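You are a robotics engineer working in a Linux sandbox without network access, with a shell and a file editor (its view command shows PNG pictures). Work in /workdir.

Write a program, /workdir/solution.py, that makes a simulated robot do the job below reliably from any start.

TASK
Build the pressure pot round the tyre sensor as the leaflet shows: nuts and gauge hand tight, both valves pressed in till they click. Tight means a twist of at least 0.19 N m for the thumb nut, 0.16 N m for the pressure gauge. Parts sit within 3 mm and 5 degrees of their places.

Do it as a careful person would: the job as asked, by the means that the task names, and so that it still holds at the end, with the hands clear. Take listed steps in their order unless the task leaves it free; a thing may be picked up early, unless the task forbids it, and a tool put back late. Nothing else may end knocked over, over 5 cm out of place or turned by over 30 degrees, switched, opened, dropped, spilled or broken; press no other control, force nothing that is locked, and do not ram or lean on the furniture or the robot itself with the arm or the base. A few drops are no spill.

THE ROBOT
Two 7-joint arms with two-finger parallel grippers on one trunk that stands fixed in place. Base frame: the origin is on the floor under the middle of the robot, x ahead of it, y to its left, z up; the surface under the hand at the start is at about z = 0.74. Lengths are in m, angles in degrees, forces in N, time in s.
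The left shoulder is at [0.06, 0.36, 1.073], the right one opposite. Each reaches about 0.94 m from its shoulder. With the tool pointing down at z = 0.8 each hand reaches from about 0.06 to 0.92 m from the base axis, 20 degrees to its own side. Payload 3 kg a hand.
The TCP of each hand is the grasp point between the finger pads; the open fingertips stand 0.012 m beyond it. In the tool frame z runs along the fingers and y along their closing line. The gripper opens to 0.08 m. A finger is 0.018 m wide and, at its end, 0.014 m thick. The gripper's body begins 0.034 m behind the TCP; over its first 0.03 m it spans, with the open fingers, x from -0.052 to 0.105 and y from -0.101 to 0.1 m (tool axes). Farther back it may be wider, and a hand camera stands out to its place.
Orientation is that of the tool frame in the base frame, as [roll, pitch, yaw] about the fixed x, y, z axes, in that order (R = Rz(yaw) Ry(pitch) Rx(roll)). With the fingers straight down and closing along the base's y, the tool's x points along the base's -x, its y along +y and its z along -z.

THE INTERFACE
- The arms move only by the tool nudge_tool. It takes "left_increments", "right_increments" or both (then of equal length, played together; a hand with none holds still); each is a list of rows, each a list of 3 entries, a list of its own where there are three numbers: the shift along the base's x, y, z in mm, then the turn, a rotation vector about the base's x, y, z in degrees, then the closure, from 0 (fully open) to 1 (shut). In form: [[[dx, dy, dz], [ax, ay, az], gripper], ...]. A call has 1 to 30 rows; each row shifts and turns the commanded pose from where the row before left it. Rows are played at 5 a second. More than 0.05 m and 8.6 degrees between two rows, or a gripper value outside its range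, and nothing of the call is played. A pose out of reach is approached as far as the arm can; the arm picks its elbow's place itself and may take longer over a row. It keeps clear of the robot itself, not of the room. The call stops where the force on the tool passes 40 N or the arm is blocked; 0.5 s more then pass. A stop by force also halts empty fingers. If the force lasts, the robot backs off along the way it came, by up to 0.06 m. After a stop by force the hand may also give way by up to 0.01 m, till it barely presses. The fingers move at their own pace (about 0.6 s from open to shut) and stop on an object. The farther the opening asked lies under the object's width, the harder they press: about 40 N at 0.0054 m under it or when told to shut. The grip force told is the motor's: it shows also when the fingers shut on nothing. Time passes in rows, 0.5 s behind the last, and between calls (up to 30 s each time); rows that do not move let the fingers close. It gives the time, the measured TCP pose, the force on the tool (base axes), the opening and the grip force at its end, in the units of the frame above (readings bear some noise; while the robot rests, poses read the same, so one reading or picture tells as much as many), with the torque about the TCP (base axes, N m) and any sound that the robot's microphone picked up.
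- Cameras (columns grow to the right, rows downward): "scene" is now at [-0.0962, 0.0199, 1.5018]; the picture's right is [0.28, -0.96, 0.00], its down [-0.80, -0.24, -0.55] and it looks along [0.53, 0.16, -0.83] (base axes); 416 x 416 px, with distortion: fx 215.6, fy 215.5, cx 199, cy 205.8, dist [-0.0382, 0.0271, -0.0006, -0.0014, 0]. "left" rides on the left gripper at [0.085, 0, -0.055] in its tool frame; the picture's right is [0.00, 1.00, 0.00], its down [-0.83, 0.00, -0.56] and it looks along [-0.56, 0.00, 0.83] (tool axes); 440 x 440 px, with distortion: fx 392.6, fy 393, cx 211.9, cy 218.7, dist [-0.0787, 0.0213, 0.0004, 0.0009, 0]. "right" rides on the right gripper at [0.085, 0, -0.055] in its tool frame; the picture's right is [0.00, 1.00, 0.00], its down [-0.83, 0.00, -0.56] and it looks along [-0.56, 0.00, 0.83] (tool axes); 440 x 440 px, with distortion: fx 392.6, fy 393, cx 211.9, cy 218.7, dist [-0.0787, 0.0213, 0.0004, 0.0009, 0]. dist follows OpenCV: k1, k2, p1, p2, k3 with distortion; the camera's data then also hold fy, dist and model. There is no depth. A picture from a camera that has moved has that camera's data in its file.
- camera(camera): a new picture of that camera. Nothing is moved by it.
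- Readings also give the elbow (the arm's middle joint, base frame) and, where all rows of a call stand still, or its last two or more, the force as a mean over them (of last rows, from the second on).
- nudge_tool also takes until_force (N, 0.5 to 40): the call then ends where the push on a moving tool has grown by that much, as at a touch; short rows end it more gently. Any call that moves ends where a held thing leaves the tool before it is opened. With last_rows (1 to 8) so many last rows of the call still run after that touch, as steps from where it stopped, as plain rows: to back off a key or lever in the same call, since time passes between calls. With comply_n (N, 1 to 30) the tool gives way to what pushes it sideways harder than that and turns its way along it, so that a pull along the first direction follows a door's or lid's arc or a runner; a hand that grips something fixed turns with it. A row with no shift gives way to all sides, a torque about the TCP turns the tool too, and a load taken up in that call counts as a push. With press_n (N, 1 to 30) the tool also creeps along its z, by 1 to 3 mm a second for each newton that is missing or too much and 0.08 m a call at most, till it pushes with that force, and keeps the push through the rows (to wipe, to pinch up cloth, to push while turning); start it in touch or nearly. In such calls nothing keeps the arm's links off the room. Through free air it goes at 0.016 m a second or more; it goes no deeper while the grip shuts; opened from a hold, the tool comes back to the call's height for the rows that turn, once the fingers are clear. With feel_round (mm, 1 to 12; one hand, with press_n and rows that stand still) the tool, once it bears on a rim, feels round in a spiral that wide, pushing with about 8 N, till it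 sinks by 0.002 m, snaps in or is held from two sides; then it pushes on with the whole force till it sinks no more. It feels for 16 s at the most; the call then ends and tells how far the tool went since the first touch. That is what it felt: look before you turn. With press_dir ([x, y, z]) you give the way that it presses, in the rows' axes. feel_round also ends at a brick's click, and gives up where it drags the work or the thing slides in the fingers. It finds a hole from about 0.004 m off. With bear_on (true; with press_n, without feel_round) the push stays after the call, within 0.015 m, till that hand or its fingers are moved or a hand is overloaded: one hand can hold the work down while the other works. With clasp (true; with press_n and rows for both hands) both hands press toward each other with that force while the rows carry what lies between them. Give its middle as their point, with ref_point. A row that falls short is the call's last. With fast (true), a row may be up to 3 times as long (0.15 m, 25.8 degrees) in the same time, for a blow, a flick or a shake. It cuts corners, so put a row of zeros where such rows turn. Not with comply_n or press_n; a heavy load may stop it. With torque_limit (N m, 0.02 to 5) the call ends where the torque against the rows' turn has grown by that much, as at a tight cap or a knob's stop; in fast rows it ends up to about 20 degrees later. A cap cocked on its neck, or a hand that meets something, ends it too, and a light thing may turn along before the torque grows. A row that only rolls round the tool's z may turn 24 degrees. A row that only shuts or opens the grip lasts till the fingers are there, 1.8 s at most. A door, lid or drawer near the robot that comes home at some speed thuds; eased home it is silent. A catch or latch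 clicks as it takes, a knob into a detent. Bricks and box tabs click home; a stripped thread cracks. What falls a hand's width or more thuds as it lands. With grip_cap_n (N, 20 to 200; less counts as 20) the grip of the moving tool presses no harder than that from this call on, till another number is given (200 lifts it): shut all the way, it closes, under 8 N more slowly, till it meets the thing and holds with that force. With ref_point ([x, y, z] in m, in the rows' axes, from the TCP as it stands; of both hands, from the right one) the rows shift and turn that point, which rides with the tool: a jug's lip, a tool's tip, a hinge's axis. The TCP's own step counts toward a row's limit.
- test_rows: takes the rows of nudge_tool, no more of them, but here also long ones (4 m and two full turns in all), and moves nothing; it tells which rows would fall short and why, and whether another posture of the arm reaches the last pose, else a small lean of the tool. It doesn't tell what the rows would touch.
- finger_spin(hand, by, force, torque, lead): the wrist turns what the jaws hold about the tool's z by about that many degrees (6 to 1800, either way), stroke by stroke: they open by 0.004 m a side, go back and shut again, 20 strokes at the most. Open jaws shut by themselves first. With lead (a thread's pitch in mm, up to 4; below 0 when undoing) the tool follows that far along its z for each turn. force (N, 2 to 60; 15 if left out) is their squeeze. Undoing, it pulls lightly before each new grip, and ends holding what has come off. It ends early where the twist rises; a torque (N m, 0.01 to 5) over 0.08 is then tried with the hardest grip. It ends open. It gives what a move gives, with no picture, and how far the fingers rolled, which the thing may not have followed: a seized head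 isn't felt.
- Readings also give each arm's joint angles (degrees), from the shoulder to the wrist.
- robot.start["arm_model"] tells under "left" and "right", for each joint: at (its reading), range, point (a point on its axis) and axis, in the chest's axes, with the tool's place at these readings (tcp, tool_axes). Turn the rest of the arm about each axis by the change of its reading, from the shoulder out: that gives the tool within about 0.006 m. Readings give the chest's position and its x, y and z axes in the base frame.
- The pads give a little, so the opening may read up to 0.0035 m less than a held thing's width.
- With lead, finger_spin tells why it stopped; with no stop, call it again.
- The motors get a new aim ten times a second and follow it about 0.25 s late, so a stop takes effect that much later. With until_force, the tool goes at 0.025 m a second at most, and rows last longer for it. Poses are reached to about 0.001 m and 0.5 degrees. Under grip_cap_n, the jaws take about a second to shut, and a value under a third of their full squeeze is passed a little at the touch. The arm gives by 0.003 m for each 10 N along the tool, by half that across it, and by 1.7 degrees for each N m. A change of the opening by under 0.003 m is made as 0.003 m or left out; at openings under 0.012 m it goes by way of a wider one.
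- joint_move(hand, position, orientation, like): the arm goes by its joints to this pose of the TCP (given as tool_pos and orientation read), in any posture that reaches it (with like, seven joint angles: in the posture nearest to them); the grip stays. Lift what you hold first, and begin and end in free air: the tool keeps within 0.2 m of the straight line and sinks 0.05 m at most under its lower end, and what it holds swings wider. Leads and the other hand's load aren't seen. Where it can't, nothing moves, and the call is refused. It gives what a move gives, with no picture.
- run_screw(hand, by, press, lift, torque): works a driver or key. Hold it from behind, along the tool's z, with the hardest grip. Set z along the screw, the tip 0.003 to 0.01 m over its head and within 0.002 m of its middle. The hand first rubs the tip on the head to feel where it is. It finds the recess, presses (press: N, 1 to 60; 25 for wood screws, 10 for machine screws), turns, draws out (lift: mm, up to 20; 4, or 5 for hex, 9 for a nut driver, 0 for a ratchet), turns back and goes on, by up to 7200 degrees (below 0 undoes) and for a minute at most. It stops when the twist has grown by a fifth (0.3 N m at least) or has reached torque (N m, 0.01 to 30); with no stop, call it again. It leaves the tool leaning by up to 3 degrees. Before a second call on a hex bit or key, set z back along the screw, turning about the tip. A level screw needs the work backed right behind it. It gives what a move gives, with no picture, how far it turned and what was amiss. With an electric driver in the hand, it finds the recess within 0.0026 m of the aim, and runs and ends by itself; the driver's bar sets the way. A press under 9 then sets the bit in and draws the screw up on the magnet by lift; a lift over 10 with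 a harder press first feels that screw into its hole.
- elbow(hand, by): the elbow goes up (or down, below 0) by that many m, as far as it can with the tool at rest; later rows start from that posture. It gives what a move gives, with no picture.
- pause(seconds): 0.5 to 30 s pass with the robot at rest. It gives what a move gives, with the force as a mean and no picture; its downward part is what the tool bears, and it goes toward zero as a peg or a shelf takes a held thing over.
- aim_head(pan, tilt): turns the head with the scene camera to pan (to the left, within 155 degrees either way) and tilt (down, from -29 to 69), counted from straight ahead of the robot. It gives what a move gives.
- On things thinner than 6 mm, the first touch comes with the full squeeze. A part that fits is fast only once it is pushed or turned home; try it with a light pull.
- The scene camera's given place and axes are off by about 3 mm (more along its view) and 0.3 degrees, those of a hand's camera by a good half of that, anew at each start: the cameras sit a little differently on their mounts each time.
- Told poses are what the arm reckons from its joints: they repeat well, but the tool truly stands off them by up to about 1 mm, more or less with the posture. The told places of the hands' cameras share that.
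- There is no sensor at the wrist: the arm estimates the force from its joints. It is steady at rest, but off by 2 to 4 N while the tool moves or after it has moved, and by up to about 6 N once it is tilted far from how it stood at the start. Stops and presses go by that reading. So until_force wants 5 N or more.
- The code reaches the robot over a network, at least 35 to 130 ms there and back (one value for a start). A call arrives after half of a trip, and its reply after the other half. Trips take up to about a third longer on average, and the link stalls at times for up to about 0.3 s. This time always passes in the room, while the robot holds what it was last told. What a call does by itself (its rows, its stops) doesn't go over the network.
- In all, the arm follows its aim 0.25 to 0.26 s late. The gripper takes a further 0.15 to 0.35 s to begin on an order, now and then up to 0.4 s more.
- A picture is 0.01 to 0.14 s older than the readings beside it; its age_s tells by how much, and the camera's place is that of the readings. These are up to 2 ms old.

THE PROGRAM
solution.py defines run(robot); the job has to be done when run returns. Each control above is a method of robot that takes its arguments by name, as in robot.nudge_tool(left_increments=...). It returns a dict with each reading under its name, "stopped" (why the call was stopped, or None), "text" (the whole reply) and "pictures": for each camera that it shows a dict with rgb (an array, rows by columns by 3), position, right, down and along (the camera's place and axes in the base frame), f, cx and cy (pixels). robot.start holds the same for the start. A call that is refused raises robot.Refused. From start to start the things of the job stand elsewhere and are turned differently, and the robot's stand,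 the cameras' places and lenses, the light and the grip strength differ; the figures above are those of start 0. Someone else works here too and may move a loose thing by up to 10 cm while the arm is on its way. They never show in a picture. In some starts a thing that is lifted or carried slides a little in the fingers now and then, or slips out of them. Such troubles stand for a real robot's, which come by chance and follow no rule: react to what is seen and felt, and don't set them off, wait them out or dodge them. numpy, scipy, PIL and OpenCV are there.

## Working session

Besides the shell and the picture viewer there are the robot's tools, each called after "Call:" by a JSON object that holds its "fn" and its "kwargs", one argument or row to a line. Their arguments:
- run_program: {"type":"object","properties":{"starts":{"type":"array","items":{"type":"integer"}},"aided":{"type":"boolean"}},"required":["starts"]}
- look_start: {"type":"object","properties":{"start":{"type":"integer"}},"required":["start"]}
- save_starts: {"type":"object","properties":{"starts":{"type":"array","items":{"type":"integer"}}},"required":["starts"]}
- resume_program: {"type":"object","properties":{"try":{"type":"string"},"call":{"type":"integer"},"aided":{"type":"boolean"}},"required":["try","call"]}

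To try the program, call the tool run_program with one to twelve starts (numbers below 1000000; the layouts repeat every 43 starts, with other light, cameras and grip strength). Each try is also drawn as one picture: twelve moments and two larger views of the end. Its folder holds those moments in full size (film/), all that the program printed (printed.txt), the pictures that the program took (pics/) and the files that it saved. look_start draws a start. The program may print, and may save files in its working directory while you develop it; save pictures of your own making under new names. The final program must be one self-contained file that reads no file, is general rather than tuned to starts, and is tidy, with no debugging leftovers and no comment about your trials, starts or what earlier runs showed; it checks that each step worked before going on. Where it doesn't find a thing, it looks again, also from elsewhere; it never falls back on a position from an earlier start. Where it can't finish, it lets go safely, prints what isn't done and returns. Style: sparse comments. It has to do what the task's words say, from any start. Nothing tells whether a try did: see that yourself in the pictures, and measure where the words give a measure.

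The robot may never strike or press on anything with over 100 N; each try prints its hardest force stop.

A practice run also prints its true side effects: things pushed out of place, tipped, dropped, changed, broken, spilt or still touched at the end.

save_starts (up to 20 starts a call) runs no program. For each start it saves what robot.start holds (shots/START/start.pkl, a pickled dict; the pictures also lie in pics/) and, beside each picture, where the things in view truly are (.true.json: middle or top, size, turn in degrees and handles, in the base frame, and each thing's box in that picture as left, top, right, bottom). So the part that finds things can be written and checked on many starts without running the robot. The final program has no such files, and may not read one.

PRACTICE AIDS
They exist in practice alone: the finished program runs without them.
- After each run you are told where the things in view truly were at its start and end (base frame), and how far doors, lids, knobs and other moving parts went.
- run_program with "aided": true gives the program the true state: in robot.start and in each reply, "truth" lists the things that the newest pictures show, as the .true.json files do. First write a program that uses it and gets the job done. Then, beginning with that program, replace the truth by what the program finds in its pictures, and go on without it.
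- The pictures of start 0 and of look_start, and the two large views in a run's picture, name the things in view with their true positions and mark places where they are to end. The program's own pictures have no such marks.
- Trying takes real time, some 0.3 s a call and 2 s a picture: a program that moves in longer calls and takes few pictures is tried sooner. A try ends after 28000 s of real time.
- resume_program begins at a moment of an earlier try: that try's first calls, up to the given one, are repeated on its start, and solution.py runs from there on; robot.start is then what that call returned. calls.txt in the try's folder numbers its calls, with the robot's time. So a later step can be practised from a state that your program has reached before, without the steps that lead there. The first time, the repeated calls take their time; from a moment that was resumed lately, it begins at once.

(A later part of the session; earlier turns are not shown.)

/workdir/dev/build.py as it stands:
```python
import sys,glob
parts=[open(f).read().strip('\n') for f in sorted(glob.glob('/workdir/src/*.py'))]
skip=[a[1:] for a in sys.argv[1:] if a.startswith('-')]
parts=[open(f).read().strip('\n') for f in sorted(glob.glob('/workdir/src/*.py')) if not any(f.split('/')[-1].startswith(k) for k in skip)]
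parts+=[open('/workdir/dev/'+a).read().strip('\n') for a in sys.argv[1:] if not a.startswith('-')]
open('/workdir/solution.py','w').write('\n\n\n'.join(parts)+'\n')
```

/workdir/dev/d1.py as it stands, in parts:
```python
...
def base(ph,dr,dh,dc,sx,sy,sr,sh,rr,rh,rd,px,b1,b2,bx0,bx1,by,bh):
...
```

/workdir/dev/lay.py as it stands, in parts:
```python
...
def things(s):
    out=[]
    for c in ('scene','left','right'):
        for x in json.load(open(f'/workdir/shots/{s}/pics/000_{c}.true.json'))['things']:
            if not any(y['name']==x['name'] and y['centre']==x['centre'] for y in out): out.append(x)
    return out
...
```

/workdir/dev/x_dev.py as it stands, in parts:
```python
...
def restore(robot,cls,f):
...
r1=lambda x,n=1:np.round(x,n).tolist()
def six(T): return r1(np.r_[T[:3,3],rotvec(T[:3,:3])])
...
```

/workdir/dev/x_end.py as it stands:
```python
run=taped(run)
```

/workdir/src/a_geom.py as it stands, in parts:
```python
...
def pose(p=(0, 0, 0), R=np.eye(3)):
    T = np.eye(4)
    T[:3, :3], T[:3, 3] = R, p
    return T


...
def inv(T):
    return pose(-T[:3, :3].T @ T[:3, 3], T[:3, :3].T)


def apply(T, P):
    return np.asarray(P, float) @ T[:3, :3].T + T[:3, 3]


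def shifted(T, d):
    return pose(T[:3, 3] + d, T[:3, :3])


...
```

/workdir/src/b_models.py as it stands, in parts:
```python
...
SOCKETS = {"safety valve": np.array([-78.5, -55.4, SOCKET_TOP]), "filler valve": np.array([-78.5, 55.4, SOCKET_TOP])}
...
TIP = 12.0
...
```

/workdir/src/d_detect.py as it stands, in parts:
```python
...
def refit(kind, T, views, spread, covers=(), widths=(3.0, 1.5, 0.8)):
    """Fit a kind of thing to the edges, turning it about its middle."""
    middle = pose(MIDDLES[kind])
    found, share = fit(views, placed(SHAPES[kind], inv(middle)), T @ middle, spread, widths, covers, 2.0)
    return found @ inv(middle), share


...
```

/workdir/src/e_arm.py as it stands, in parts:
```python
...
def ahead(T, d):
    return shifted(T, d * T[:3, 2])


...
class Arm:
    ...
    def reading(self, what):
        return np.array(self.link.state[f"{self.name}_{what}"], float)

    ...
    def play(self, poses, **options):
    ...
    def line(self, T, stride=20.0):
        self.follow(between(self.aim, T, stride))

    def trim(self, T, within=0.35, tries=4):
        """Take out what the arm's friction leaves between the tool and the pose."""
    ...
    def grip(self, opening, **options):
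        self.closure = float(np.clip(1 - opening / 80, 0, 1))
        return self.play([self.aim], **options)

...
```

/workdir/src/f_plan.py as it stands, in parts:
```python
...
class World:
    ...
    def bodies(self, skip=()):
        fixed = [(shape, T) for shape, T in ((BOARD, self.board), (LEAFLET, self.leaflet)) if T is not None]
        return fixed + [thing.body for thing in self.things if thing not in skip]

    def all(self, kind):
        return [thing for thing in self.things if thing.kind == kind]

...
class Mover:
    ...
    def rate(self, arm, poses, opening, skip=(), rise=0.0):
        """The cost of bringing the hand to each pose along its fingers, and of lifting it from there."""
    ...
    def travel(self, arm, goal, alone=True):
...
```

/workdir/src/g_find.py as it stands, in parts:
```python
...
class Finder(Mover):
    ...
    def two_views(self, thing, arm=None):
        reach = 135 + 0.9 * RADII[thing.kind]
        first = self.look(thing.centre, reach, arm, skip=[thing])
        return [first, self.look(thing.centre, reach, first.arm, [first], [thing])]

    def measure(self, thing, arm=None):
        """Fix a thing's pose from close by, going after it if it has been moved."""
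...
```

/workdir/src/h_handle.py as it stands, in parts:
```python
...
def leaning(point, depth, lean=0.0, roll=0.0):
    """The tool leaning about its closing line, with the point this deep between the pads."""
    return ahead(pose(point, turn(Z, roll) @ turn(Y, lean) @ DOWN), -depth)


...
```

```bash
cd /workdir; cat src/c_vision.py src/d_detect.py
```

```text
class View:
    """A picture with its camera; a hand's view also knows where the tool and the fingers were."""

    def __init__(self, picture, arm=None):
        u, _, vt = np.linalg.svd(np.array([picture["right"], picture["down"], picture["along"]], float).T)
        self.told = pose(1000 * np.array(picture["position"], float), u @ vt)
        self.camera = self.told
        self.focal = np.array([picture["f"], picture.get("fy", picture["f"])], float)
        self.centre = np.array([picture["cx"], picture["cy"]], float)
        self.dist = np.array(picture.get("dist", np.zeros(5)), float)
        self.rgb = np.asarray(picture["rgb"], np.float32)
        self.size = np.array(self.rgb.shape[1::-1])
        self.arm, self.covers, self.shades = arm, [], None
        if arm:
            self.tool, self.opening = self.told @ inv(MOUNT), arm.opening
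            self.camera, self.covers = self.tool @ arm.mount, [(fingers(self.opening), self.tool)]
        r, g, b = cv2.split(cv2.GaussianBlur(self.rgb, (0, 0), 0.7) / np.median(self.rgb, axis=(0, 1)).clip(1)
                            * np.median(self.rgb[..., 1]))
        tones = cv2.merge([(r + g + b) / 3, 1.5 * (r - g), 1.5 * (b - g)])
        self.slopes = [cv2.Scharr(tones, cv2.CV_32F, k, 1 - k) / 32 for k in (1, 0)]
        self.light = cv2.GaussianBlur(tones[..., 0], (0, 0), 2)
        self.grain = float(np.median(np.linalg.norm(self.slopes[0], axis=-1)))

    @property
    def eye(self):
        return self.camera[:3, 3]

    def from_tool(self):
        """The same view with the tool's frame for the world."""
        view = copy.copy(self)
        view.camera, view.covers = self.arm.mount, [(fingers(self.opening), np.eye(4))]
        return view

    def project(self, P):
        q = (np.asarray(P, float) - self.eye) @ self.camera[:3, :3]
        depth = np.maximum(q[..., 2], 1.0)
        x, y = np.clip(q[..., 0] / depth, -2, 2), np.clip(q[..., 1] / depth, -2, 2)
        k1, k2, p1, p2, k3 = self.dist
        r = x * x + y * y
        return self.centre + self.focal * np.stack(
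            [x * k + 2 * p1 * x * y + p2 * (r + 2 * x * x), y * k + p1 * (r + 2 * y * y) + 2 * p2 * x * y], -1)

    def rays(self, uv):
        K = np.array([[self.focal[0], 0, self.centre[0]], [0, self.focal[1], self.centre[1]], [0, 0, 1]])
        xy = cv2.undistortPoints(np.asarray(uv, float).reshape(-1, 1, 2), K, self.dist)[:, 0]
        return unit(np.c_[xy, np.ones(len(xy))] @ self.camera[:3, :3].T)

    def on_level(self, uv, z):
        d = self.rays(uv)
        return self.eye + d * ((z - self.eye[2]) / np.minimum(d[:, 2], -1e-3))[:, None]

    def inside(self, uv, margin=3):
        return ((uv > margin) & (uv < self.size - 1 - margin)).all(-1)

    def edge_strength(self, uv, normal):
        """Contrast across the given normals at these pixels, against the picture's grain."""
        u, v = (np.ascontiguousarray(uv[..., k], np.float32) for k in (0, 1))
        gx, gy = (cv2.remap(s, u, v, cv2.INTER_CUBIC) for s in self.slopes)
        nx, ny = normal[..., 0, None], normal[..., 1, None]
        across = np.linalg.norm(gx * nx + gy * ny, axis=-1)
        along = np.linalg.norm(gy * nx - gx * ny, axis=-1)
        return np.maximum(across - 0.7 * along, 0)


class Trace:
    """The visible edges of a posed shape in one view, and the picture's edges along their normals."""

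    def __init__(self, view, shape, T, reach, covers=(), spacing=3.0):
        step = spacing * np.linalg.norm(T[:3, 3] - view.eye) / view.focal[0]
        P, D = [], []
        for piece in shape:
            at = T @ piece.at
            p, d = piece.lines(apply(inv(at), view.eye), step)
            P.append(apply(at, p))
            D.append(d @ at[:3, :3].T)
        P, D = np.vstack(P), np.vstack(D)
        keep = view.inside(view.project(P))
        P, D = P[keep], D[keep]
        keep = ~(hidden(P, view.eye, [(shape, T), *covers], -0.15) | hidden(P, view.eye, view.covers, 0.7))
        P, D = P[keep], D[keep]
        uv = view.project(P)
        jac = np.stack([(view.project(P + 0.1 * e) - uv) / 0.1 for e in (X, Y, Z)], -1)
        tangent = unit(np.einsum("nij,nj->ni", jac, D))
        self.view, self.P, self.uv = view, P, uv
        self.normal = np.c_[-tangent[:, 1], tangent[:, 0]]
        self.pull = np.einsum("ni,nij->nj", self.normal, jac)
        self.light = view.light[uv[:, 1].astype(int), uv[:, 0].astype(int)]
        self.offsets = np.arange(-reach, reach + 0.1, 0.5)
        if not len(P):
            self.profile = np.zeros((0, len(self.offsets)))
            return
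        at = uv[:, None] + self.normal[:, None] * self.offsets[:, None]
        normal = np.broadcast_to(self.normal[:, None], at.shape)
        self.profile = sum(view.edge_strength(at + k * tangent[:, None], normal) for k in (-1, 0, 1)) / 3

    def peaks(self):
        e = self.profile
        left, mid, right = e[:, :-2], e[:, 1:-1], e[:, 2:]
        top = (mid >= left) & (mid > right)
        place = self.offsets[1:-1] + 0.25 * np.clip((left - right) / np.minimum(left - 2 * mid + right, -1e-9), -1, 1)
        soft = 2 * self.view.grain + 0.015 * self.light[:, None]
        return place, top * mid ** 2 / (mid ** 2 + soft ** 2)

    def match(self, shift, width):
        """For each edge point, the likely offset of its edge in the picture and how sure that is."""
        place, weight = self.peaks()
        w = weight * np.exp(-0.5 * ((place - shift[:, None]) / width) ** 2)
        total = w.sum(1)
        return (w * place).sum(1) / (total + 1e-9), total / (total + 0.25)

    def support(self, width):
        place, weight = self.peaks()
        return (weight * np.exp(-0.5 * (place / width) ** 2)).max(1, initial=0)

    def about(self, centre):
        return np.c_[self.pull, np.radians(np.cross(self.P - centre, self.pull))]


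def moved(T, x):
    return pose(T[:3, 3] + x[:3], turn(x[3:]) @ T[:3, :3])


def fit(views, shape, T, spread, widths=(3.0, 1.5, 0.8), covers=(), spacing=3.0):
    """Pull a shape onto the edges in the views. spread: how far each shift and turn may be off."""
    prior = np.diag(1 / np.square(np.asarray(spread, float) + 1e-4))
    start = T
    for width in widths:
        traces = [Trace(v, shape, T, 2.5 * width + 2, covers, spacing) for v in views]
        jac = [t.about(T[:3, 3]) for t in traces]
        off = np.r_[T[:3, 3] - start[:3, 3], rotvec(T[:3, :3] @ start[:3, :3].T)]
        x = np.zeros(6)
        for _ in range(4):
            H, g = prior.copy(), -prior @ off
            for t, J in zip(traces, jac):
                target, sure = t.match(J @ x, width)
                Jw = J.T * sure / (2 * width) ** 2
                H += Jw @ J
                g += Jw @ target
            x = np.linalg.solve(H, g)
        T = moved(T, x)
    return T, support(views, shape, T, covers, spacing)


def support(views, shape, T, covers=(), spacing=3.0, width=0.8):
    """The share of the shape's visible edges that the views bear out."""
    s = np.concatenate([Trace(v, shape, T, 2 * width + 1.5, covers, spacing).support(width) for v in views])
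    return float(s.sum() / (len(s) + 3))


def find_mount(view):
    """Where the camera really sits on its hand, from the outline of the open finger pads."""
    bare = copy.copy(view)
    bare.camera, bare.covers = MOUNT, []
    T, share = max((fit([bare], pad_outlines(view.opening), pose(depth * MOUNT[:3, 2]), [2, 2, 2, 0.1, 0.1, 0.1],
                        (8, 5, 3, 1.5, 0.8, 0.8), spacing=2) for depth in (0, -4, 4)), key=lambda found: found[1])
    return inv(T) @ MOUNT, share
COLOURS = ("grey", "red", "brass", "blue", "teal", "black")


def ramp(x, low, high):
    return np.clip((x - low) / (high - low), 0, 1)


def tints(view):
    """Red and blue against green at each pixel; shadows hardly change them."""
    logs = np.log(cv2.GaussianBlur(view.rgb, (0, 0), 0.9) + 2)
    return logs[..., [0, 2]] - logs[..., 1:2]


def board_tint(view, board):
    uv = np.mgrid[4:view.size[0]:6, 4:view.size[1]:6].reshape(2, -1).T
    uv = uv[(abs(apply(inv(board), view.on_level(uv, BOARD_Z))[:, :2]) < [150, 385]).all(1)]
    seen = tints(view)[uv[:, 1], uv[:, 0]]
    tint = np.median(seen[seen[:, 1] <= np.median(seen[:, 1])], 0)
    for _ in range(4):
        tint = np.median(seen[np.linalg.norm(seen - tint, axis=1) < 0.06], 0)
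    return tint


def colours(view):
    """How far each pixel has each of the parts' colours."""
    if view.shades is None:
        r, b = np.moveaxis(tints(view) - view.arm.tint, -1, 0)
        red, blue = ramp(r + 0.3 * np.minimum(b, 0), 0.25, 0.5), ramp(b - r, 0.4, 0.5)
        teal = ramp(-r - 0.37 * b, 0.03, 0.07) * ramp(b, -0.1, -0.03) * (1 - ramp(b, 0.16, 0.24))
        brass = ramp(-b - 1.5 * np.maximum(r, 0) - 4 / (view.light + 1), 0.02, 0.17)
        grey = ramp(b, 0.03, 0.13) * (1 - red) * (1 - blue) * (1 - teal)
        light = cv2.GaussianBlur(view.rgb.mean(-1), (0, 0), 0.9) + 2
        dark = ramp(np.log(cv2.morphologyEx(light, cv2.MORPH_CLOSE, np.ones((91, 91), np.uint8)) / light), 0.45, 0.9)
        black = np.maximum(grey, dark * (1 - red) * (1 - brass) * (1 - blue) * ramp(b - r, -0.45, -0.15))
        view.shades = np.stack([grey, red, brass, blue, teal, black], -1).astype(np.float32)
    return view.shades


def paint(view, bodies, size, origin=0.0, scale=1.0):
    """An image of the bodies that holds the number of each one's colour, counted from one."""
    image = np.zeros(size[::-1], np.uint8)

    def fill(canvas, P, value):
        hull = cv2.convexHull(((view.project(P) - origin) * scale * 16).clip(-1e6, 1e6).astype(np.int32))
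        return cv2.fillConvexPoly(canvas, hull, value, cv2.LINE_8, 4)

    pieces = [(piece, T @ piece.at) for shape, T in bodies for piece in shape]
    for piece, at in sorted(pieces, key=lambda item: apply(item[1], item[0].corners)[:, 2].mean()):
        corners = apply(at, piece.corners)
        corners = corners[(corners - view.eye) @ view.camera[:3, 2] > 5]
        if len(corners) < 3:
            continue
        solid = fill(np.zeros_like(image), corners, 1)
        if piece.mouths:
            near, far = (fill(np.zeros_like(image), apply(at, mouth), 1) for mouth in piece.mouths)
            solid &= ~(near & far)
        image[solid > 0] = COLOURS.index(piece.colour) + 1
    return image


def unexplained(view, bodies):
    """The pixels that neither the fingers nor these bodies take up."""
    taken = paint(view, [*view.covers, *bodies], tuple(view.size))
    return (cv2.dilate(taken, np.ones((5, 5), np.uint8)) == 0).astype(np.float32)


class Window:
    """The colours round a place in one view, for laying a shape's silhouette over them."""

    def __init__(self, view, kind, centre, free, slack=0.0):
        self.view, self.kind = view, kind
        density = view.focal[0] / np.linalg.norm(centre - view.eye)
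        radius = 1.2 * RADII[kind] + 9
        self.scale = min(2.0, 50 / (radius * density))
        self.half, self.slack = int(radius * density * self.scale), int(slack * density * self.scale)
        self.rim = cv2.getStructuringElement(cv2.MORPH_ELLIPSE, (2 * int(6 * density * self.scale) + 1,) * 2)
        self.middle = view.project(centre)
        reach = self.half + self.slack
        grid = (self.middle + np.moveaxis(np.mgrid[-reach:reach + 1, -reach:reach + 1][::-1], 0, -1) / self.scale).astype(np.float32)
        self.free = cv2.remap(free, grid, None, cv2.INTER_LINEAR)
        own = sorted({COLOURS.index(piece.colour) for piece in SHAPES[kind]})
        self.shades = {k + 1: cv2.remap(colours(view)[..., k], grid, None, cv2.INTER_LINEAR) * self.free for k in own}
        self.stray = np.max(list(self.shades.values()), 0)

    def scores(self, T):
        """The overlap of silhouette and colours for each shift within the slack."""
        image = paint(self.view, [(SHAPES[self.kind], T)], (2 * self.half + 1,) * 2, self.middle - self.half / self.scale, self.scale)
        body = (image > 0).astype(np.float32)

        def total(picture, mask):
            return cv2.matchTemplate(picture, mask.astype(np.float32), cv2.TM_CCORR)

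        right = sum(total(shade, image == k) for k, shade in self.shades.items())
        return right / (0.4 * total(self.free, body) + 0.6 * body.sum() + total(self.stray, cv2.dilate(body, self.rim) - body) + 1)

    def best(self, T):
        scores = self.scores(T)
        row, column = np.unravel_index(scores.argmax(), scores.shape)
        centre = apply(T, MIDDLES[self.kind])
        there = self.view.on_level(self.view.project(centre) + (np.array([column, row]) - self.slack) / self.scale, centre[2])[0]
        return float(scores.max()), shifted(T, there - centre)


def directions(n):
    k = np.arange(n) + 0.5
    z = 1 - 2 * k / n
    return [np.sqrt(1 - h * h) * heading(137.508 * a) + h * Z for a, h in zip(k, z)]


MIDDLES = {kind: Z * (shell(shape, 5)[:, 2].max() / 2 if kind != "base" else DISC_TOP) for kind, shape in SHAPES.items()}
RADII = {kind: np.linalg.norm(shell(shape, 5) - MIDDLES[kind], axis=1).max() for kind, shape in SHAPES.items()}
TUMBLES = [np.eye(3), turn(X, 180)] + [swing(Z, d) for d in directions(170)]
ATTITUDES = {kind: [np.eye(3)] for kind in SHAPES} | {kind: TUMBLES for kind in ("safety valve", "filler valve", "nut")} | {
    kind: [turn(Z, a) for a in range(0, period, 6)] for kind, period in (("base", 360), ("sensor", 360), ("lid", 120))}
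# How each kind shows from above: its main colour in a ring of these radii, this high over the board.
SIGNS = {"base": ("blue", 55, 78, 13), "seal": ("red", 48, 57, 10), "tube": ("teal", 48, 55, 54), "lid": ("grey", 0, 57, 14),
         "gauge": ("grey", 0, 25, 42), "sensor": ("black", 0, 22, 10), "safety valve": ("red", 0, 11, 8),
         "filler valve": ("brass", 0, 11, 8), "nut": ("black", 0, 12, 8), "washer": ("grey", 3, 9, 10)}
TILTS = {"safety valve": 12, "filler valve": 12, "nut": 12, "sensor": 10, "gauge": 2, "seal": 0.6, "washer": 1, "lid": 1}
LIFTS = {"seal": 8, "lid": 8, "washer": 8, "gauge": 3}


def resting(kind, R, place, world):
    """The pose of a thing that lies at this place in this attitude."""
    corners = (np.vstack([apply(piece.at, piece.corners) for piece in SHAPES[kind]]) - MIDDLES[kind]) @ R.T + [*place[:2], 0]
    height = (world.ground(corners) - corners[:, 2]).max() + LIFTS.get(kind, 0)
    return pose(np.array([*place[:2], height]) - R @ MIDDLES[kind], R)


def spots(kind, views, frees, world, count):
    """The likeliest places for a kind of thing on and round the board."""
    colour, inner, outer, level = SIGNS[kind]
    grid = apply(world.board, np.moveaxis(np.mgrid[-280:320:2.0, -600:600:2.0, level:level + 1], 0, -1)[:, :, 0])
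    total, weight = np.zeros((2, *grid.shape[:2]), np.float32)
    for view, free in zip(views, frees):
        uv = view.project(grid).astype(np.float32)
        central = np.exp(-np.square((uv - view.centre) / view.focal).sum(-1) * 12)
        total += cv2.remap(colours(view)[..., COLOURS.index(colour)] * free, uv, None, cv2.INTER_LINEAR) * central
        weight += cv2.remap(np.ones_like(free), uv, None, cv2.INTER_LINEAR) * central
    reach = int(0.65 * outer + 3)
    r = 2 * np.hypot(*np.mgrid[-reach:reach + 1, -reach:reach + 1])
    ring, beyond = (r >= inner) & (r <= outer), (r > 1.1 * outer + 2) & (r <= 2 * reach)
    vote = cv2.filter2D(total / (weight + 1e-4), -1, ring / ring.sum() - 0.7 * beyond / beyond.sum())
    peaks = np.argwhere((vote == ndimage.maximum_filter(vote, int(outer) + 3)) & (vote > 0.12))
    return [grid[i, j] for i, j in sorted(peaks, key=lambda peak: -vote[tuple(peak)])[:count]]


def guess(kind, view, free, place, world, slack):
    """The pose near this place whose silhouette suits the colours best, and its overlap."""
    window = Window(view, kind, apply(resting(kind, np.eye(3), place, world), MIDDLES[kind]), free, slack)
    return max((window.best(resting(kind, R, place, world)) for R in ATTITUDES[kind]), key=lambda found: found[0])


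def overlap(kind, T, views, frees):
    return float(np.mean([Window(v, kind, apply(T, MIDDLES[kind]), free).scores(T).max() for v, free in zip(views, frees)]))


def centred(T, windows):
    """The pose shifted so that the silhouette lies on its colours in every window, and the mean overlap."""
    middle = MIDDLES[windows[0].kind]
    centre = apply(T, middle)
    H, g, scores = 0.02 * np.eye(3), 0.02 * centre, []
    for window in windows:
        score, there = window.best(T)
        ray = unit(apply(there, middle) - window.view.eye)
        across = (np.eye(3) - np.outer(ray, ray)) * score ** 2
        H, g = H + across, g + across @ window.view.eye
        scores.append(score)
    return shifted(T, np.linalg.solve(H, g) - centre), np.mean(scores)


def refit(kind, T, views, spread, covers=(), widths=(3.0, 1.5, 0.8)):
    """Fit a kind of thing to the edges, turning it about its middle."""
    middle = pose(MIDDLES[kind])
    found, share = fit(views, placed(SHAPES[kind], inv(middle)), T @ middle, spread, widths, covers, 2.0)
    return found @ inv(middle), share


def locate(kind, views, place, world, skip, slack):
    """The pose of a thing near this place, with how well its colours and its edges bear it out."""
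    frees = [unexplained(view, world.showing(skip)) for view in views]
    T = guess(kind, views[0], frees[0], place, world, slack)[1]
    T = centred(T, [Window(view, kind, apply(T, MIDDLES[kind]), free, 12) for view, free in zip(views, frees)])[0]
    starts = [T]
    if ATTITUDES[kind] is TUMBLES:
        centre = apply(T, MIDDLES[kind])
        windows = [Window(view, kind, centre, free, 5) for view, free in zip(views, frees)]
        tries = sorted((centred(pose(centre - R @ MIDDLES[kind], R), windows) for R in TUMBLES), key=lambda t: -t[1])[:60]
        tries.sort(key=lambda t: -t[1] - 2 * support(views, SHAPES[kind], t[0], width=2.0))
        starts = [T for T, _ in tries[:6]] + [resting(kind, np.eye(3), centre, world)]
    tilt = TILTS.get(kind, 0.3)
    found = []
    for T in starts:
        T, share = refit(kind, T, views, [2, 2, 2, tilt, tilt, max(tilt, 4)], world.bodies(skip), (4, 3, 2, 1.2, 0.8))
        found.append((T, overlap(kind, T, views, frees), share))
    return max(found, key=lambda fitted: fitted[1] + 2 * fitted[2])


def search(kind, views, world, skip=(), count=1):
    """Poses of things of a kind that the views show and that are not accounted for yet."""
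    frees = [unexplained(view, world.showing(skip)) for view in views]
    found = []
    for place in spots(kind, views, frees, world, 2 * count + 3):
        k = min(range(len(views)), key=lambda k: np.linalg.norm(views[k].project(place) - views[k].size * [0.5, 0.42]))
        found.append(guess(kind, views[k], frees[k], place, world, 8 + 0.3 * RADII[kind]))
    chosen = []
    for score, T in sorted(found, key=lambda item: -item[0]):
        if len(chosen) < count and all(gap(T[:3, 3], U[:3, 3]) > RADII[kind] for _, U in chosen):
            chosen.append((score, T))
    return chosen


def paleness(view):
    """High for the board and the paper, low for wood."""
    return tints(view) @ np.float32([-1, 1])


def rectangle(depth, width):
    return Block((-depth / 2, depth / 2), (-width / 2, width / 2), (0, 0)).outline(25)


def find_sheet(views, contrasts, outline, frame, ranges, steps):
    """The place and yaw at which an outline stands out best from its surroundings."""
    edge, along = outline
    for step in steps:
        pitches = (step, step, step / 5)
        places = np.stack(np.meshgrid(*[np.arange(a, b + 0.01, d) for (a, b), d in zip(ranges, pitches)]), -1).reshape(-1, 3)
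        turns = turn(np.outer(places[:, 2], Z)).transpose(0, 2, 1)
        bands = [apply(frame, edge + inset * np.cross(Z, along)) @ turns + places[:, None] * [1, 1, 0] for inset in (step + 2, -step - 2)]
        total, count = 0, 0
        for view, contrast in zip(views, contrasts):
            inner, outer = (ndimage.map_coordinates(contrast, np.moveaxis(view.project(band), -1, 0)[::-1], order=1, cval=np.nan)
                            for band in bands)
            total += np.nansum(np.tanh((inner - outer) / 0.1), 1)
            count += np.isfinite(inner - outer).sum(1)
        scores = total / np.maximum(count, len(edge) / 2)
        best = places[scores.argmax()]
        ranges = [(c - 1.5 * d, c + 1.5 * d) for c, d in zip(best, pitches)]
    return flat(best[0], best[1], 0, best[2]), float(scores.max())


def find_furniture(view):
    """The board and the leaflet in the head's picture, and how well the worse of them shows."""
    pale = paleness(view)
    board, board_score = find_sheet([view], [pale], rectangle(330, 800), pose(BOARD_Z * Z),
                                    [(350, 850), (-250, 400), (-14, 14)], (14, 5, 2))
    x, y, _ = board[:3, 3]
    face = pose(TABLE_Z * Z, turn(Y, -70)) @ pose((141, 0, 0))
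    leaflet, leaflet_score = find_sheet([view], [pale + 0.3 * np.log(view.light + 2)], rectangle(282, 420), face,
                                        [(x + 150, x + 380), (y - 200, y + 200), (-17, 17)], (14, 5, 2))
    return shifted(board, BOARD_Z * Z), shifted(leaflet, TABLE_Z * Z), min(board_score, leaflet_score)


def refine_board(views, board):
    ranges = [(c - d, c + d) for c, d in zip((*board[:2, 3], yaw_of(board[:3, 0])), (24, 24, 3))]
    contrasts = [np.where(unexplained(view, []) > 0, paleness(view), np.nan) for view in views]
    rough, _ = find_sheet(views, contrasts, rectangle(330, 800), pose(BOARD_Z * Z), ranges, (6, 2))
    return fit(views, BOARD, shifted(rough, BOARD_Z * Z), [3, 3, 0, 0, 0, 0.5], (3, 1.5), spacing=5)[0]


def find_brink(views, board):
    """The table's front edge, with the dark floor beyond it."""
    x, y, _ = apply(board, [-165, 0, 0])
    line = Wire([[0, 450, 0], [0, -450, 0]]).lines(None, 20)
    contrasts = [np.where(unexplained(view, []) > 0, 0.15 * np.log(view.light + 2), np.nan) for view in views]
    brink, score = find_sheet(views, contrasts, line, pose(TABLE_Z * Z), [(x - 150, x - 20), (y, y), (-10, 10)], (6, 2))
    return shifted(brink, TABLE_Z * Z) if score > 0.25 else flat(x - 130, y, TABLE_Z)
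```

```bash
cd /workdir; ls runs/015_start0 runs/015_start0/*/ ; tail -30 runs/015_start0/calls.txt | cut -c1-250; cat runs/015_start0/printed.txt | cut -c1-220
```

```text
runs/015_start0:
calls.txt
film
film.png
hovers.pkl
pics
printed.txt
s0.png
s1.png
solution.py
survey.pkl

runs/015_start0/film/:
00_0s.png
01_6s.png
02_17s.png
03_42s.png
04_54s.png
05_86s.png
06_98s.png
07_110s.png
08_130s.png
09_148s.png
10_164s.png
11_174s.png

runs/015_start0/pics/:
000_left.json
000_left.png
000_right.json
000_right.png
000_scene.json
000_scene.png
005_scene.json
005_scene.png
007_right.json
007_right.png
009_right.json
009_right.png
012_right.json
012_right.png
014_right.json
014_right.png
018_left.json
018_left.png
021_left.json
021_left.png
023_left.json
023_left.png
025_left.json
025_left.png
028_left.json
028_left.png
030_left.json
030_left.png
034_right.json
034_right.png
037_right.json
037_right.png
041_left.json
041_left.png
051_left.json
051_left.png
063_right.json
063_right.png
065_right.json
065_right.png
068_right.json
068_right.png
079_right.json
079_right.png
086_right.json
086_right.png
69 147.8 s camera
70 148.9 s nudge_tool
71 149.7 s nudge_tool
72 150.6 s nudge_tool
73 151.4 s nudge_tool
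74 152.3 s nudge_tool
75 153.1 s nudge_tool
76 154.0 s nudge_tool
77 154.8 s nudge_tool
78 155.7 s nudge_tool
79 156.5 s nudge_tool
80 157.4 s nudge_tool
81 158.2 s nudge_tool
82 159.0 s nudge_tool
83 159.9 s nudge_tool
84 160.7 s nudge_tool
85 161.6 s nudge_tool
86 162.4 s nudge_tool
87 163.3 s nudge_tool
88 164.1 s nudge_tool
89 164.9 s nudge_tool
90 165.8 s nudge_tool
91 166.7 s nudge_tool
92 167.5 s nudge_tool
93 168.3 s nudge_tool
94 169.2 s nudge_tool
95 170.0 s nudge_tool
96 170.9 s nudge_tool
97 172.8 s nudge_tool
98 174.0 s nudge_tool
KEPT survey t 26.6
base [503.8, 125.8, 752.2, 0.1, 0.2, 2.1]
safety valve 5.004516062124868 right [-7.0, 0.0, 32.7, 148.3, -0.0, 102.0] 33.7 open 18.3
grip 0.729399233722195 [-1.8, -0.0, 0.3, -0.1, 0.1, -0.2]
base 0.8245510253306775 [0.2, 0.4, -0.2, -0.4, 0.1, 0.3]
grip 0.745434201882823 [-0.3, 0.0, 0.2, -0.1, -0.1, -0.1]
base 0.8272885405073276 [0.2, -0.2, -0.0, -0.1, 0.0, 0.0]
KEPT hovers t 152.3
0 [0.5, -0.4, 13.7] [0.3, -0.4, -0.6] None None []
1 [0.3, -0.3, 12.9] [-1.1, 0.1, 0.9] None None []
2 [0.3, -0.3, 11.7] [-1.2, 1.1, 0.8] None None []
3 [0.4, -0.2, 10.6] [-0.1, 1.7, 1.6] None None []
4 [0.5, -0.3, 9.6] [-1.7, 1.4, 1.6] None None []
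5 [0.6, -0.2, 9.1] [-2.2, 0.4, 2.9] None None []
6 [0.6, -0.2, 8.5] [-2.2, 0.3, 4.8] None None []
7 [0.6, -0.3, 7.6] [-2.4, 0.7, 6.4] None None []
8 [0.6, -0.4, 7.3] [-2.5, 0.5, 7.4] None None []
9 [0.5, -0.2, 6.7] [-2.7, 0.0, 9.5] None None []
10 [0.5, -0.3, 4.8] [-2.0, 0.6, 7.3] None None []
11 [0.5, -0.3, 4.6] [-2.0, 1.0, 8.1] None None []
12 [0.4, -0.2, 4.2] [-2.5, 0.5, 10.3] None None []
13 [0.7, -0.1, 3.8] [-2.9, -0.8, 13.9] None None []
14 [0.8, -0.3, 3.5] [-1.6, -0.2, 14.0] None None []
15 [0.8, -1.3, 3.1] [-1.8, -0.6, 17.1] None None []
16 [0.7, -1.3, 2.9] [-0.5, 1.3, 16.7] None None []
17 [0.5, -1.5, 2.6] [-1.1, -1.0, 18.7] None None []
18 [0.6, -1.8, 2.3] [-1.8, 0.5, 20.4] None None []
19 [0.7, -2.2, 1.8] [-2.5, 0.3, 23.7] None None []
20 [0.6, -2.3, 1.5] [-1.1, -0.8, 24.0] None None []
21 [0.6, -2.1, 0.5] [-1.3, 0.6, 23.7] None None []
Traceback (most recent call last):
  File "solution.py", line 1437, in run
    if getattr(robot,'offline',0): return fn(robot)
                                          ~~^^^^^^^
  File "solution.py", line 1461, in run
    j.release(a,p.hold.gape)
    ~~~~~~~~~^^^^^^^^^^^^^^^
  File "solution.py", line 1392, in release
    arm.line(ahead(arm.aim, -14), 7)
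    ~~~~~~~~^^^^^^^^^^^^^^^^^^^^^^^^
  File "solution.py", line 859, in line
    self.follow(between(self.aim, T, stride))
    ~~~~~~~~~~~^^^^^^^^^^^^^^^^^^^^^^^^^^^^^^
  File "solution.py", line 856, in follow
    raise Trouble(f"the {self.name} hand did not get there: {reply['stopped']}")
<run_path>.Trouble: the right hand did not get there: None
```

View /workdir/runs/015_start0/film.png

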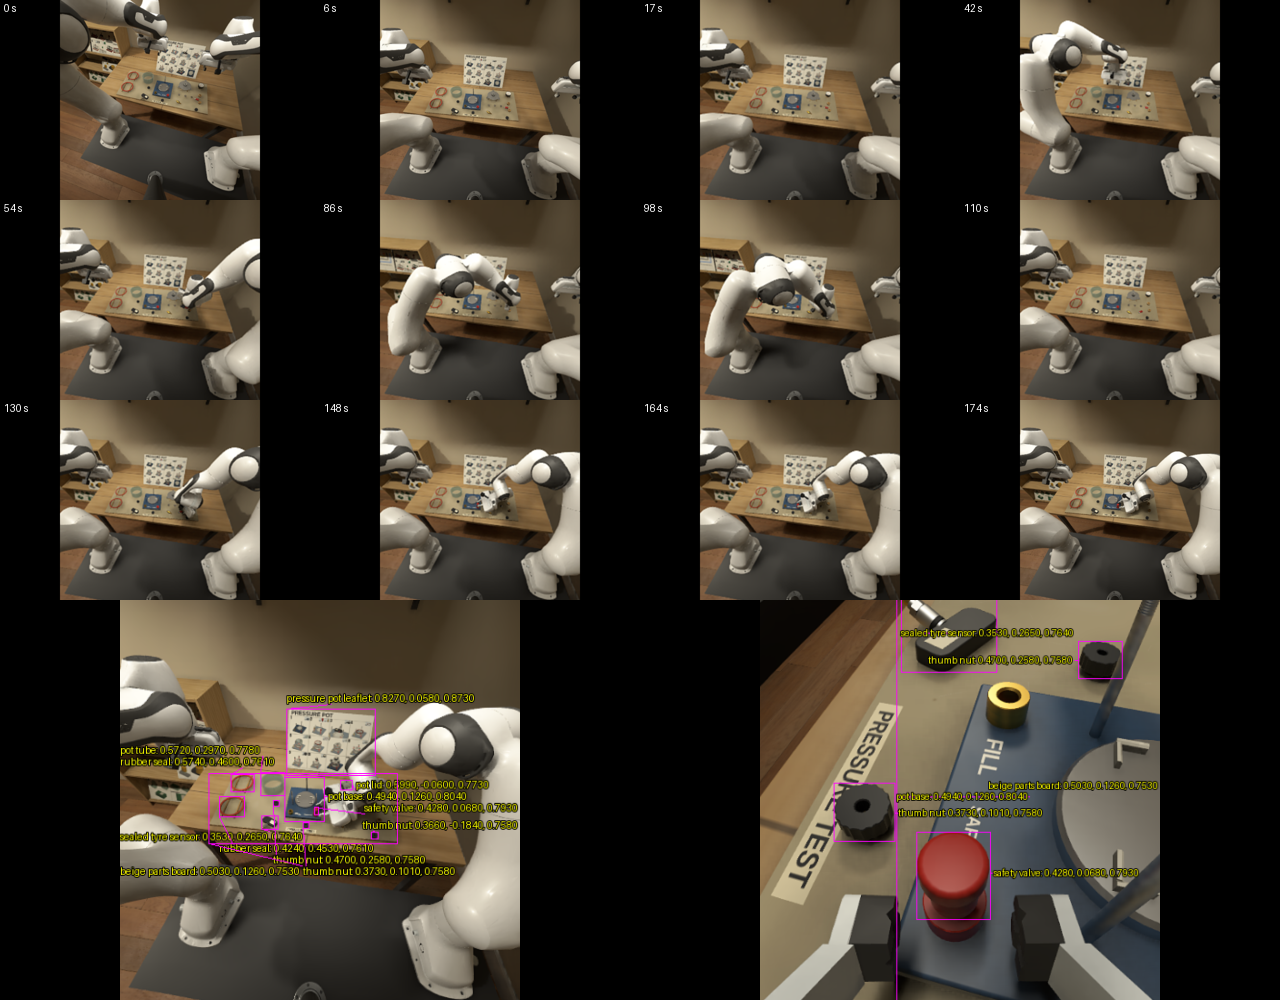

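View /workdir/runs/015_start0/s1.png

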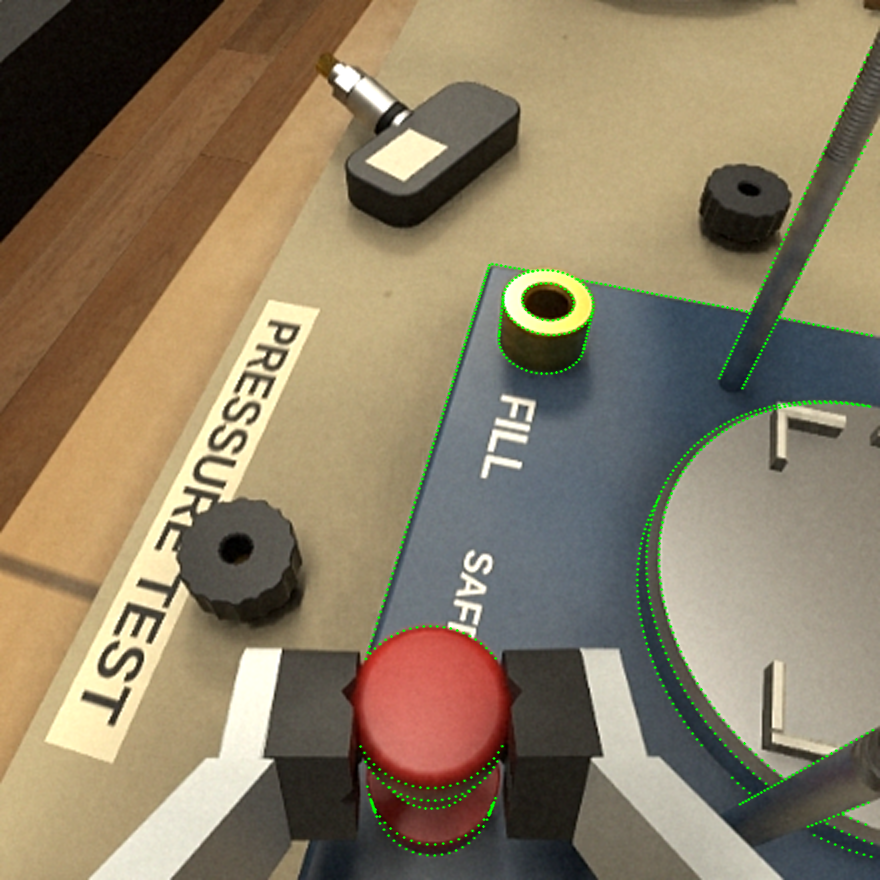

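```bash
cd /workdir; sed -i "s/if getattr(robot,'offline',0): return/if getattr(robot,'offline',0)==1: return/" dev/x_dev.py
cat > dev/x_press.py <<'EOF'
def run(robot):
    j=restore(robot,Handler,'/workdir/runs/015_start0/hovers.pkl'); w=j.world; base=w.all('base')[0]
    a=j.arms[0]; print(robot.start['text'][:900])
    a.closure=1-33.7/80; a.aim=a.tool; th=a.held; a.held=None
    th.T=base.T@pose(SOCKETS['safety valve']-4*Z); w.things.append(th)
    a.line(shifted(ahead(a.aim,-30),10*Z)); a.grip(80)
    j.measure(th,a); seat=pose(SOCKETS['safety valve']-11.5*Z); print('stands',six(inv(base.T@seat)@th.T))
    top=apply(th.T,37.7*Z)
    poses=np.array([leaning(top-8*Z,TIP,0,r) for r in range(0,360,15)])
    c=j.rate(a,poses,0,[th]); T=shifted(poses[c.argmin()],8*Z); print(r1(c))
    j.travel(a,shifted(T,20*Z)); a.grip(0); a.line(shifted(T,3*Z)); a.trim(shifted(T,3*Z)); F0=a.reading('force')
    for k in range(26):
        r=a.play([shifted(a.aim,-Z)]); print(k,r1(apply(inv(base.T@seat),apply(a.tool,TIP*Z))-37.7*Z),r1(a.reading('force')-F0),r['stopped'],[ (k,v) for k,v in r.items() if 'sound' in k])
        if 'click' in r['text']: print(r['text'])
        if r['stopped'] or (a.reading('force')-F0)[2]>33: break
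    print(list(r))
    a.aim=a.tool; a.line(shifted(a.aim,40*Z)); a.grip(80)
    j.measure(th,a); print('seated',six(inv(base.T@seat)@th.T))
EOF
python3 dev/build.py x_dev.py x_press.py x_end.py
```

```text
(no output)
```

Call:
{"fn": "resume_program", "kwargs": {
  "try": "015_start0",
  "call": 98,
  "aided": true
}}

```text
start 0: the program crashed; ended at 270 s after 65 calls; force stops 0; side effects: none; picture: runs/016_start0/film.png
truly, at the start (base frame, m): pot base middle [0.494, 0.126, 0.804], turned -87.0 degrees; sealed tyre sensor middle [0.353, 0.265, 0.764], turned 69.0 degrees; rubber seal middle [0.574, 0.46, 0.761], turned -87.0 degrees; pot tube middle [0.572, 0.297, 0.778], turned -20.0 degrees; rubber seal middle [0.424, 0.453, 0.761], turned -87.0 degrees; pot lid middle [0.599, -0.06, 0.773], turned -87.0 degrees; thick washer middle [0.475, -0.025, 0.76], turned -87.0 degrees; thick washer middle [0.477, -0.08, 0.76], turned -87.0 degrees; thick washer middle [0.48, -0.135, 0.76], turned -87.0 degrees; thumb nut middle [0.366, -0.184, 0.758], turned -163.0 degrees; thumb nut middle [0.47, 0.258, 0.758], turned 0.0 degrees; thumb nut middle [0.373, 0.101, 0.758], turned 101.0 degrees; pressure gauge middle [0.613, -0.199, 0.776], turned -87.0 degrees; filler valve middle [0.394, -0.035, 0.76], turned -116.0 degrees; safety valve middle [0.47, -0.178, 0.76], turned 79.0 degrees; beige parts board middle [0.503, 0.126, 0.753], turned -87.0 degrees
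truly, at the end (base frame, m): pot base middle [0.494, 0.126, 0.804], turned -87.0 degrees; sealed tyre sensor middle [0.353, 0.265, 0.764], turned 69.0 degrees; rubber seal middle [0.574, 0.46, 0.761], turned -87.0 degrees; pot tube middle [0.572, 0.297, 0.778], turned -20.0 degrees; rubber seal middle [0.424, 0.453, 0.761], turned -87.0 degrees; pot lid middle [0.599, -0.06, 0.773], turned -87.0 degrees; thumb nut middle [0.366, -0.184, 0.758], turned -163.0 degrees; thumb nut middle [0.47, 0.258, 0.758], turned 0.0 degrees; thumb nut middle [0.373, 0.101, 0.758], turned 101.0 degrees; pressure gauge middle [0.613, -0.199, 0.776], turned -87.0 degrees; filler valve middle [0.396, -0.036, 0.76], turned -27.0 degrees; safety valve middle [0.428, 0.068, 0.793], turned -81.0 degrees
time_s: 174.0
left_tool_pos: [0.3601, 0.4397, 1.0793]
left_orientation: [-179.8, 0.2, 179.9]
left_force: [-0.3, 0.2, -0.8]
left_torque: [-0.08, -0.11, -0.1]
left_grip_width: 0.0797
left_grasp_force: 0.1
left_joint angles: [21.8, -52.8, -31.8, 155.8, -25.7, 73.9, 8.7]
left_elbow: [-0.118, 0.478, 1.3201]
right_tool_pos: [0.4345, 0.0486, 0.8002]
right_orientation: [-178.2, -68.9, 106.0]
right_force: [0.8, 4.0, 0.0]
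right_torque: [-0.3, 0.0, -0.13]
right_grip_width: 0.0335
right_grasp_force: 0.0
right_joint angles: [22.4, 36.1, 9.6, 123.9, 92.0, 60.8, 22.3]
right_elbow: [0.2879, -0.2509, 1.2809]
right joints allow a turn about the tool's z of: [90.0, -230.0]
chest position: [0.0001, -0.0001, 1.0729]
chest axes: [[1.0, 0.0, 0.0], [0.0, 1.0, 0.0], [0.0, 0.0, 1.0]]
head pan, tilt: [8.1, 50.0]
Traceback (most recent call last):
  File "solution.py", line 1439, in run
    try: fn(t)
         ~~^^^
  File "solution.py", line 1450, in run
    j.measure(th,a); seat=pose(SOCKETS['safety valve']-11.5*Z); print('stands',six(inv(base.T@seat)@th.T))
    ~~~~~~~~~^^^^^^
  File "solution.py", line 1157, in measure
    self.find_again(thing, attempt)
    ~~~~~~~~~~~~~~~^^^^^^^^^^^^^^^^
  File "solution.py", line 1169, in find_again
    raise Trouble(f"the {thing.kind} is nowhere to be seen")
<run_path>.Trouble: the safety valve is nowhere to be seen
```

```bash
cd /workdir; python3 - <<'EOF'
s=open('dev/x_press.py').read()
s=s.replace("j.measure(th,a);","insp(j,th,a);").replace("; print(robot.start['text'][:900])","")
s='''def insp(j,th,a):
    vs=j.two_views(th,a); T0=th.T
    res=[refit(th.kind,shifted(T0,dz*Z),vs,[1.5,1.5,3,5,5,1],j.world.bodies([th]),(4,3,2,1.2,.8)) for dz in(-8,-4,0,4)]
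    print([(r1(T[2,3]-T0[2,3]),r1(s,2)) for T,s in res]); th.T=max(res,key=lambda r:r[1])[0]
'''+s
open('dev/x_press.py','w').write(s)
EOF
python3 dev/build.py x_dev.py x_press.py x_end.py
```

```text
(no output)
```

Call:
{"fn": "resume_program", "kwargs": {
  "try": "015_start0",
  "call": 98
}}

```text
start 0: the program crashed; ended at 213 s after 33 calls; force stops 0; side effects: none; picture: runs/017_start0/film.png
truly, at the start (base frame, m): pot base middle [0.494, 0.126, 0.804], turned -87.0 degrees; sealed tyre sensor middle [0.353, 0.265, 0.764], turned 69.0 degrees; rubber seal middle [0.574, 0.46, 0.761], turned -87.0 degrees; pot tube middle [0.572, 0.297, 0.778], turned -20.0 degrees; rubber seal middle [0.424, 0.453, 0.761], turned -87.0 degrees; pot lid middle [0.599, -0.06, 0.773], turned -87.0 degrees; thick washer middle [0.475, -0.025, 0.76], turned -87.0 degrees; thick washer middle [0.477, -0.08, 0.76], turned -87.0 degrees; thick washer middle [0.48, -0.135, 0.76], turned -87.0 degrees; thumb nut middle [0.366, -0.184, 0.758], turned -163.0 degrees; thumb nut middle [0.47, 0.258, 0.758], turned 0.0 degrees; thumb nut middle [0.373, 0.101, 0.758], turned 101.0 degrees; pressure gauge middle [0.613, -0.199, 0.776], turned -87.0 degrees; filler valve middle [0.394, -0.035, 0.76], turned -116.0 degrees; safety valve middle [0.47, -0.178, 0.76], turned 79.0 degrees; beige parts board middle [0.503, 0.126, 0.753], turned -87.0 degrees
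truly, at the end (base frame, m): pot base middle [0.494, 0.126, 0.804], turned -87.0 degrees; sealed tyre sensor middle [0.353, 0.265, 0.764], turned 69.0 degrees; rubber seal middle [0.574, 0.46, 0.761], turned -87.0 degrees; pot tube middle [0.572, 0.297, 0.778], turned -20.0 degrees; rubber seal middle [0.424, 0.453, 0.761], turned -87.0 degrees; pot lid middle [0.6, -0.06, 0.773], turned -87.0 degrees; thumb nut middle [0.366, -0.184, 0.758], turned -163.0 degrees; thumb nut middle [0.47, 0.258, 0.758], turned 0.0 degrees; thumb nut middle [0.373, 0.101, 0.758], turned 101.0 degrees; pressure gauge middle [0.613, -0.199, 0.776], turned -87.0 degrees; filler valve middle [0.397, -0.036, 0.76], turned -27.0 degrees; safety valve middle [0.428, 0.068, 0.788], turned -81.0 degrees; beige parts board middle [0.503, 0.126, 0.753], turned -87.0 degrees; pressure pot leaflet middle [0.827, 0.058, 0.873], turned -90.0 degrees
[(-4.5, 0.68), (-4.3, 0.68), (-3.9, 0.66), (-4.0, 0.67)]
stands [-0.3, -0.6, 3.2, -0.1, 0.2, 0.0]
[inf, inf, inf, 1.0, inf, inf, inf, inf, inf, 2.9, 0.1, 0.0, 0.0, 0.0, 0.0, 0.2, inf, inf, inf, inf, inf, 4.2, 1.8, inf]
0 [0.2, -0.4, 6.2] [0.1, 0.0, 1.9] None []
1 [0.2, -0.3, 6.1] [-0.8, -1.1, 5.4] None []
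2 [0.3, -0.2, 6.1] [-1.3, -1.7, 7.6] None []
3 [0.3, -0.1, 6.1] [-1.3, -1.6, 7.7] None []
4 [0.4, 0.1, 5.8] [0.3, -2.7, 12.4] None []
5 [0.3, 0.2, 5.7] [0.9, -1.7, 10.3] None []
6 [0.5, 0.1, 5.7] [-1.2, -1.8, 16.1] None []
7 [0.4, 0.1, 5.6] [-1.1, -1.7, 15.3] None []
8 [0.4, 0.2, 5.4] [-0.9, -2.0, 17.1] None []
9 [0.2, 0.5, 5.0] [-1.4, -2.6, 19.6] None []
10 [0.1, 0.0, 1.4] [-0.6, -1.1, 13.3] None []
11 [0.1, 0.2, 1.4] [-1.9, -3.3, 15.1] None []
12 [0.2, 0.2, 1.4] [-2.8, -2.1, 17.3] None []
13 [0.1, 0.2, 1.4] [-1.2, -2.2, 18.9] None []
14 [0.2, 0.3, 1.4] [-4.0, -3.6, 22.0] None []
15 [0.2, 0.3, 1.4] [-2.3, -3.6, 23.5] None []
16 [0.2, 0.3, 1.4] [-2.8, -4.3, 25.6] None []
17 [0.2, 0.4, 1.4] [-3.4, -5.0, 28.1] None []
18 [0.3, 0.5, 1.4] [-4.1, -5.6, 30.0] None []
19 [0.5, 0.7, 1.3] [-4.5, -6.4, 32.4] None []
20 [0.6, 0.8, 1.3] [-5.2, -7.1, 34.8] None []
['stopped', 'text', 'time_s', 'left_tool_pos', 'left_orientation', 'left_force', 'left_torque', 'left_grip_width', 'left_grasp_force', 'left_joint angles', 'left_elbow', 'right_tool_pos', 'right_orientation', 'right_force', 'right_torque', 'right_grip_width', 'right_grasp_force', 'right_joint angles', 'right_elbow', "right joints allow a turn about the tool's z of", 'chest position', 'chest axes', 'head pan, tilt', 'pictures']
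Traceback (most recent call last):
  File "solution.py", line 1439, in run
    try: fn(t)
         ~~^^^
  File "solution.py", line 1464, in run
    a.aim=a.tool; a.line(shifted(a.aim,40*Z)); a.grip(80)
                  ~~~~~~^^^^^^^^^^^^^^^^^^^^^
  File "solution.py", line 859, in line
    self.follow(between(self.aim, T, stride))
    ~~~~~~~~~~~^^^^^^^^^^^^^^^^^^^^^^^^^^^^^^
  File "solution.py", line 856, in follow
    raise Trouble(f"the {self.name} hand did not get there: {reply['stopped']}")
<run_path>.Trouble: the right hand did not get there: None
```

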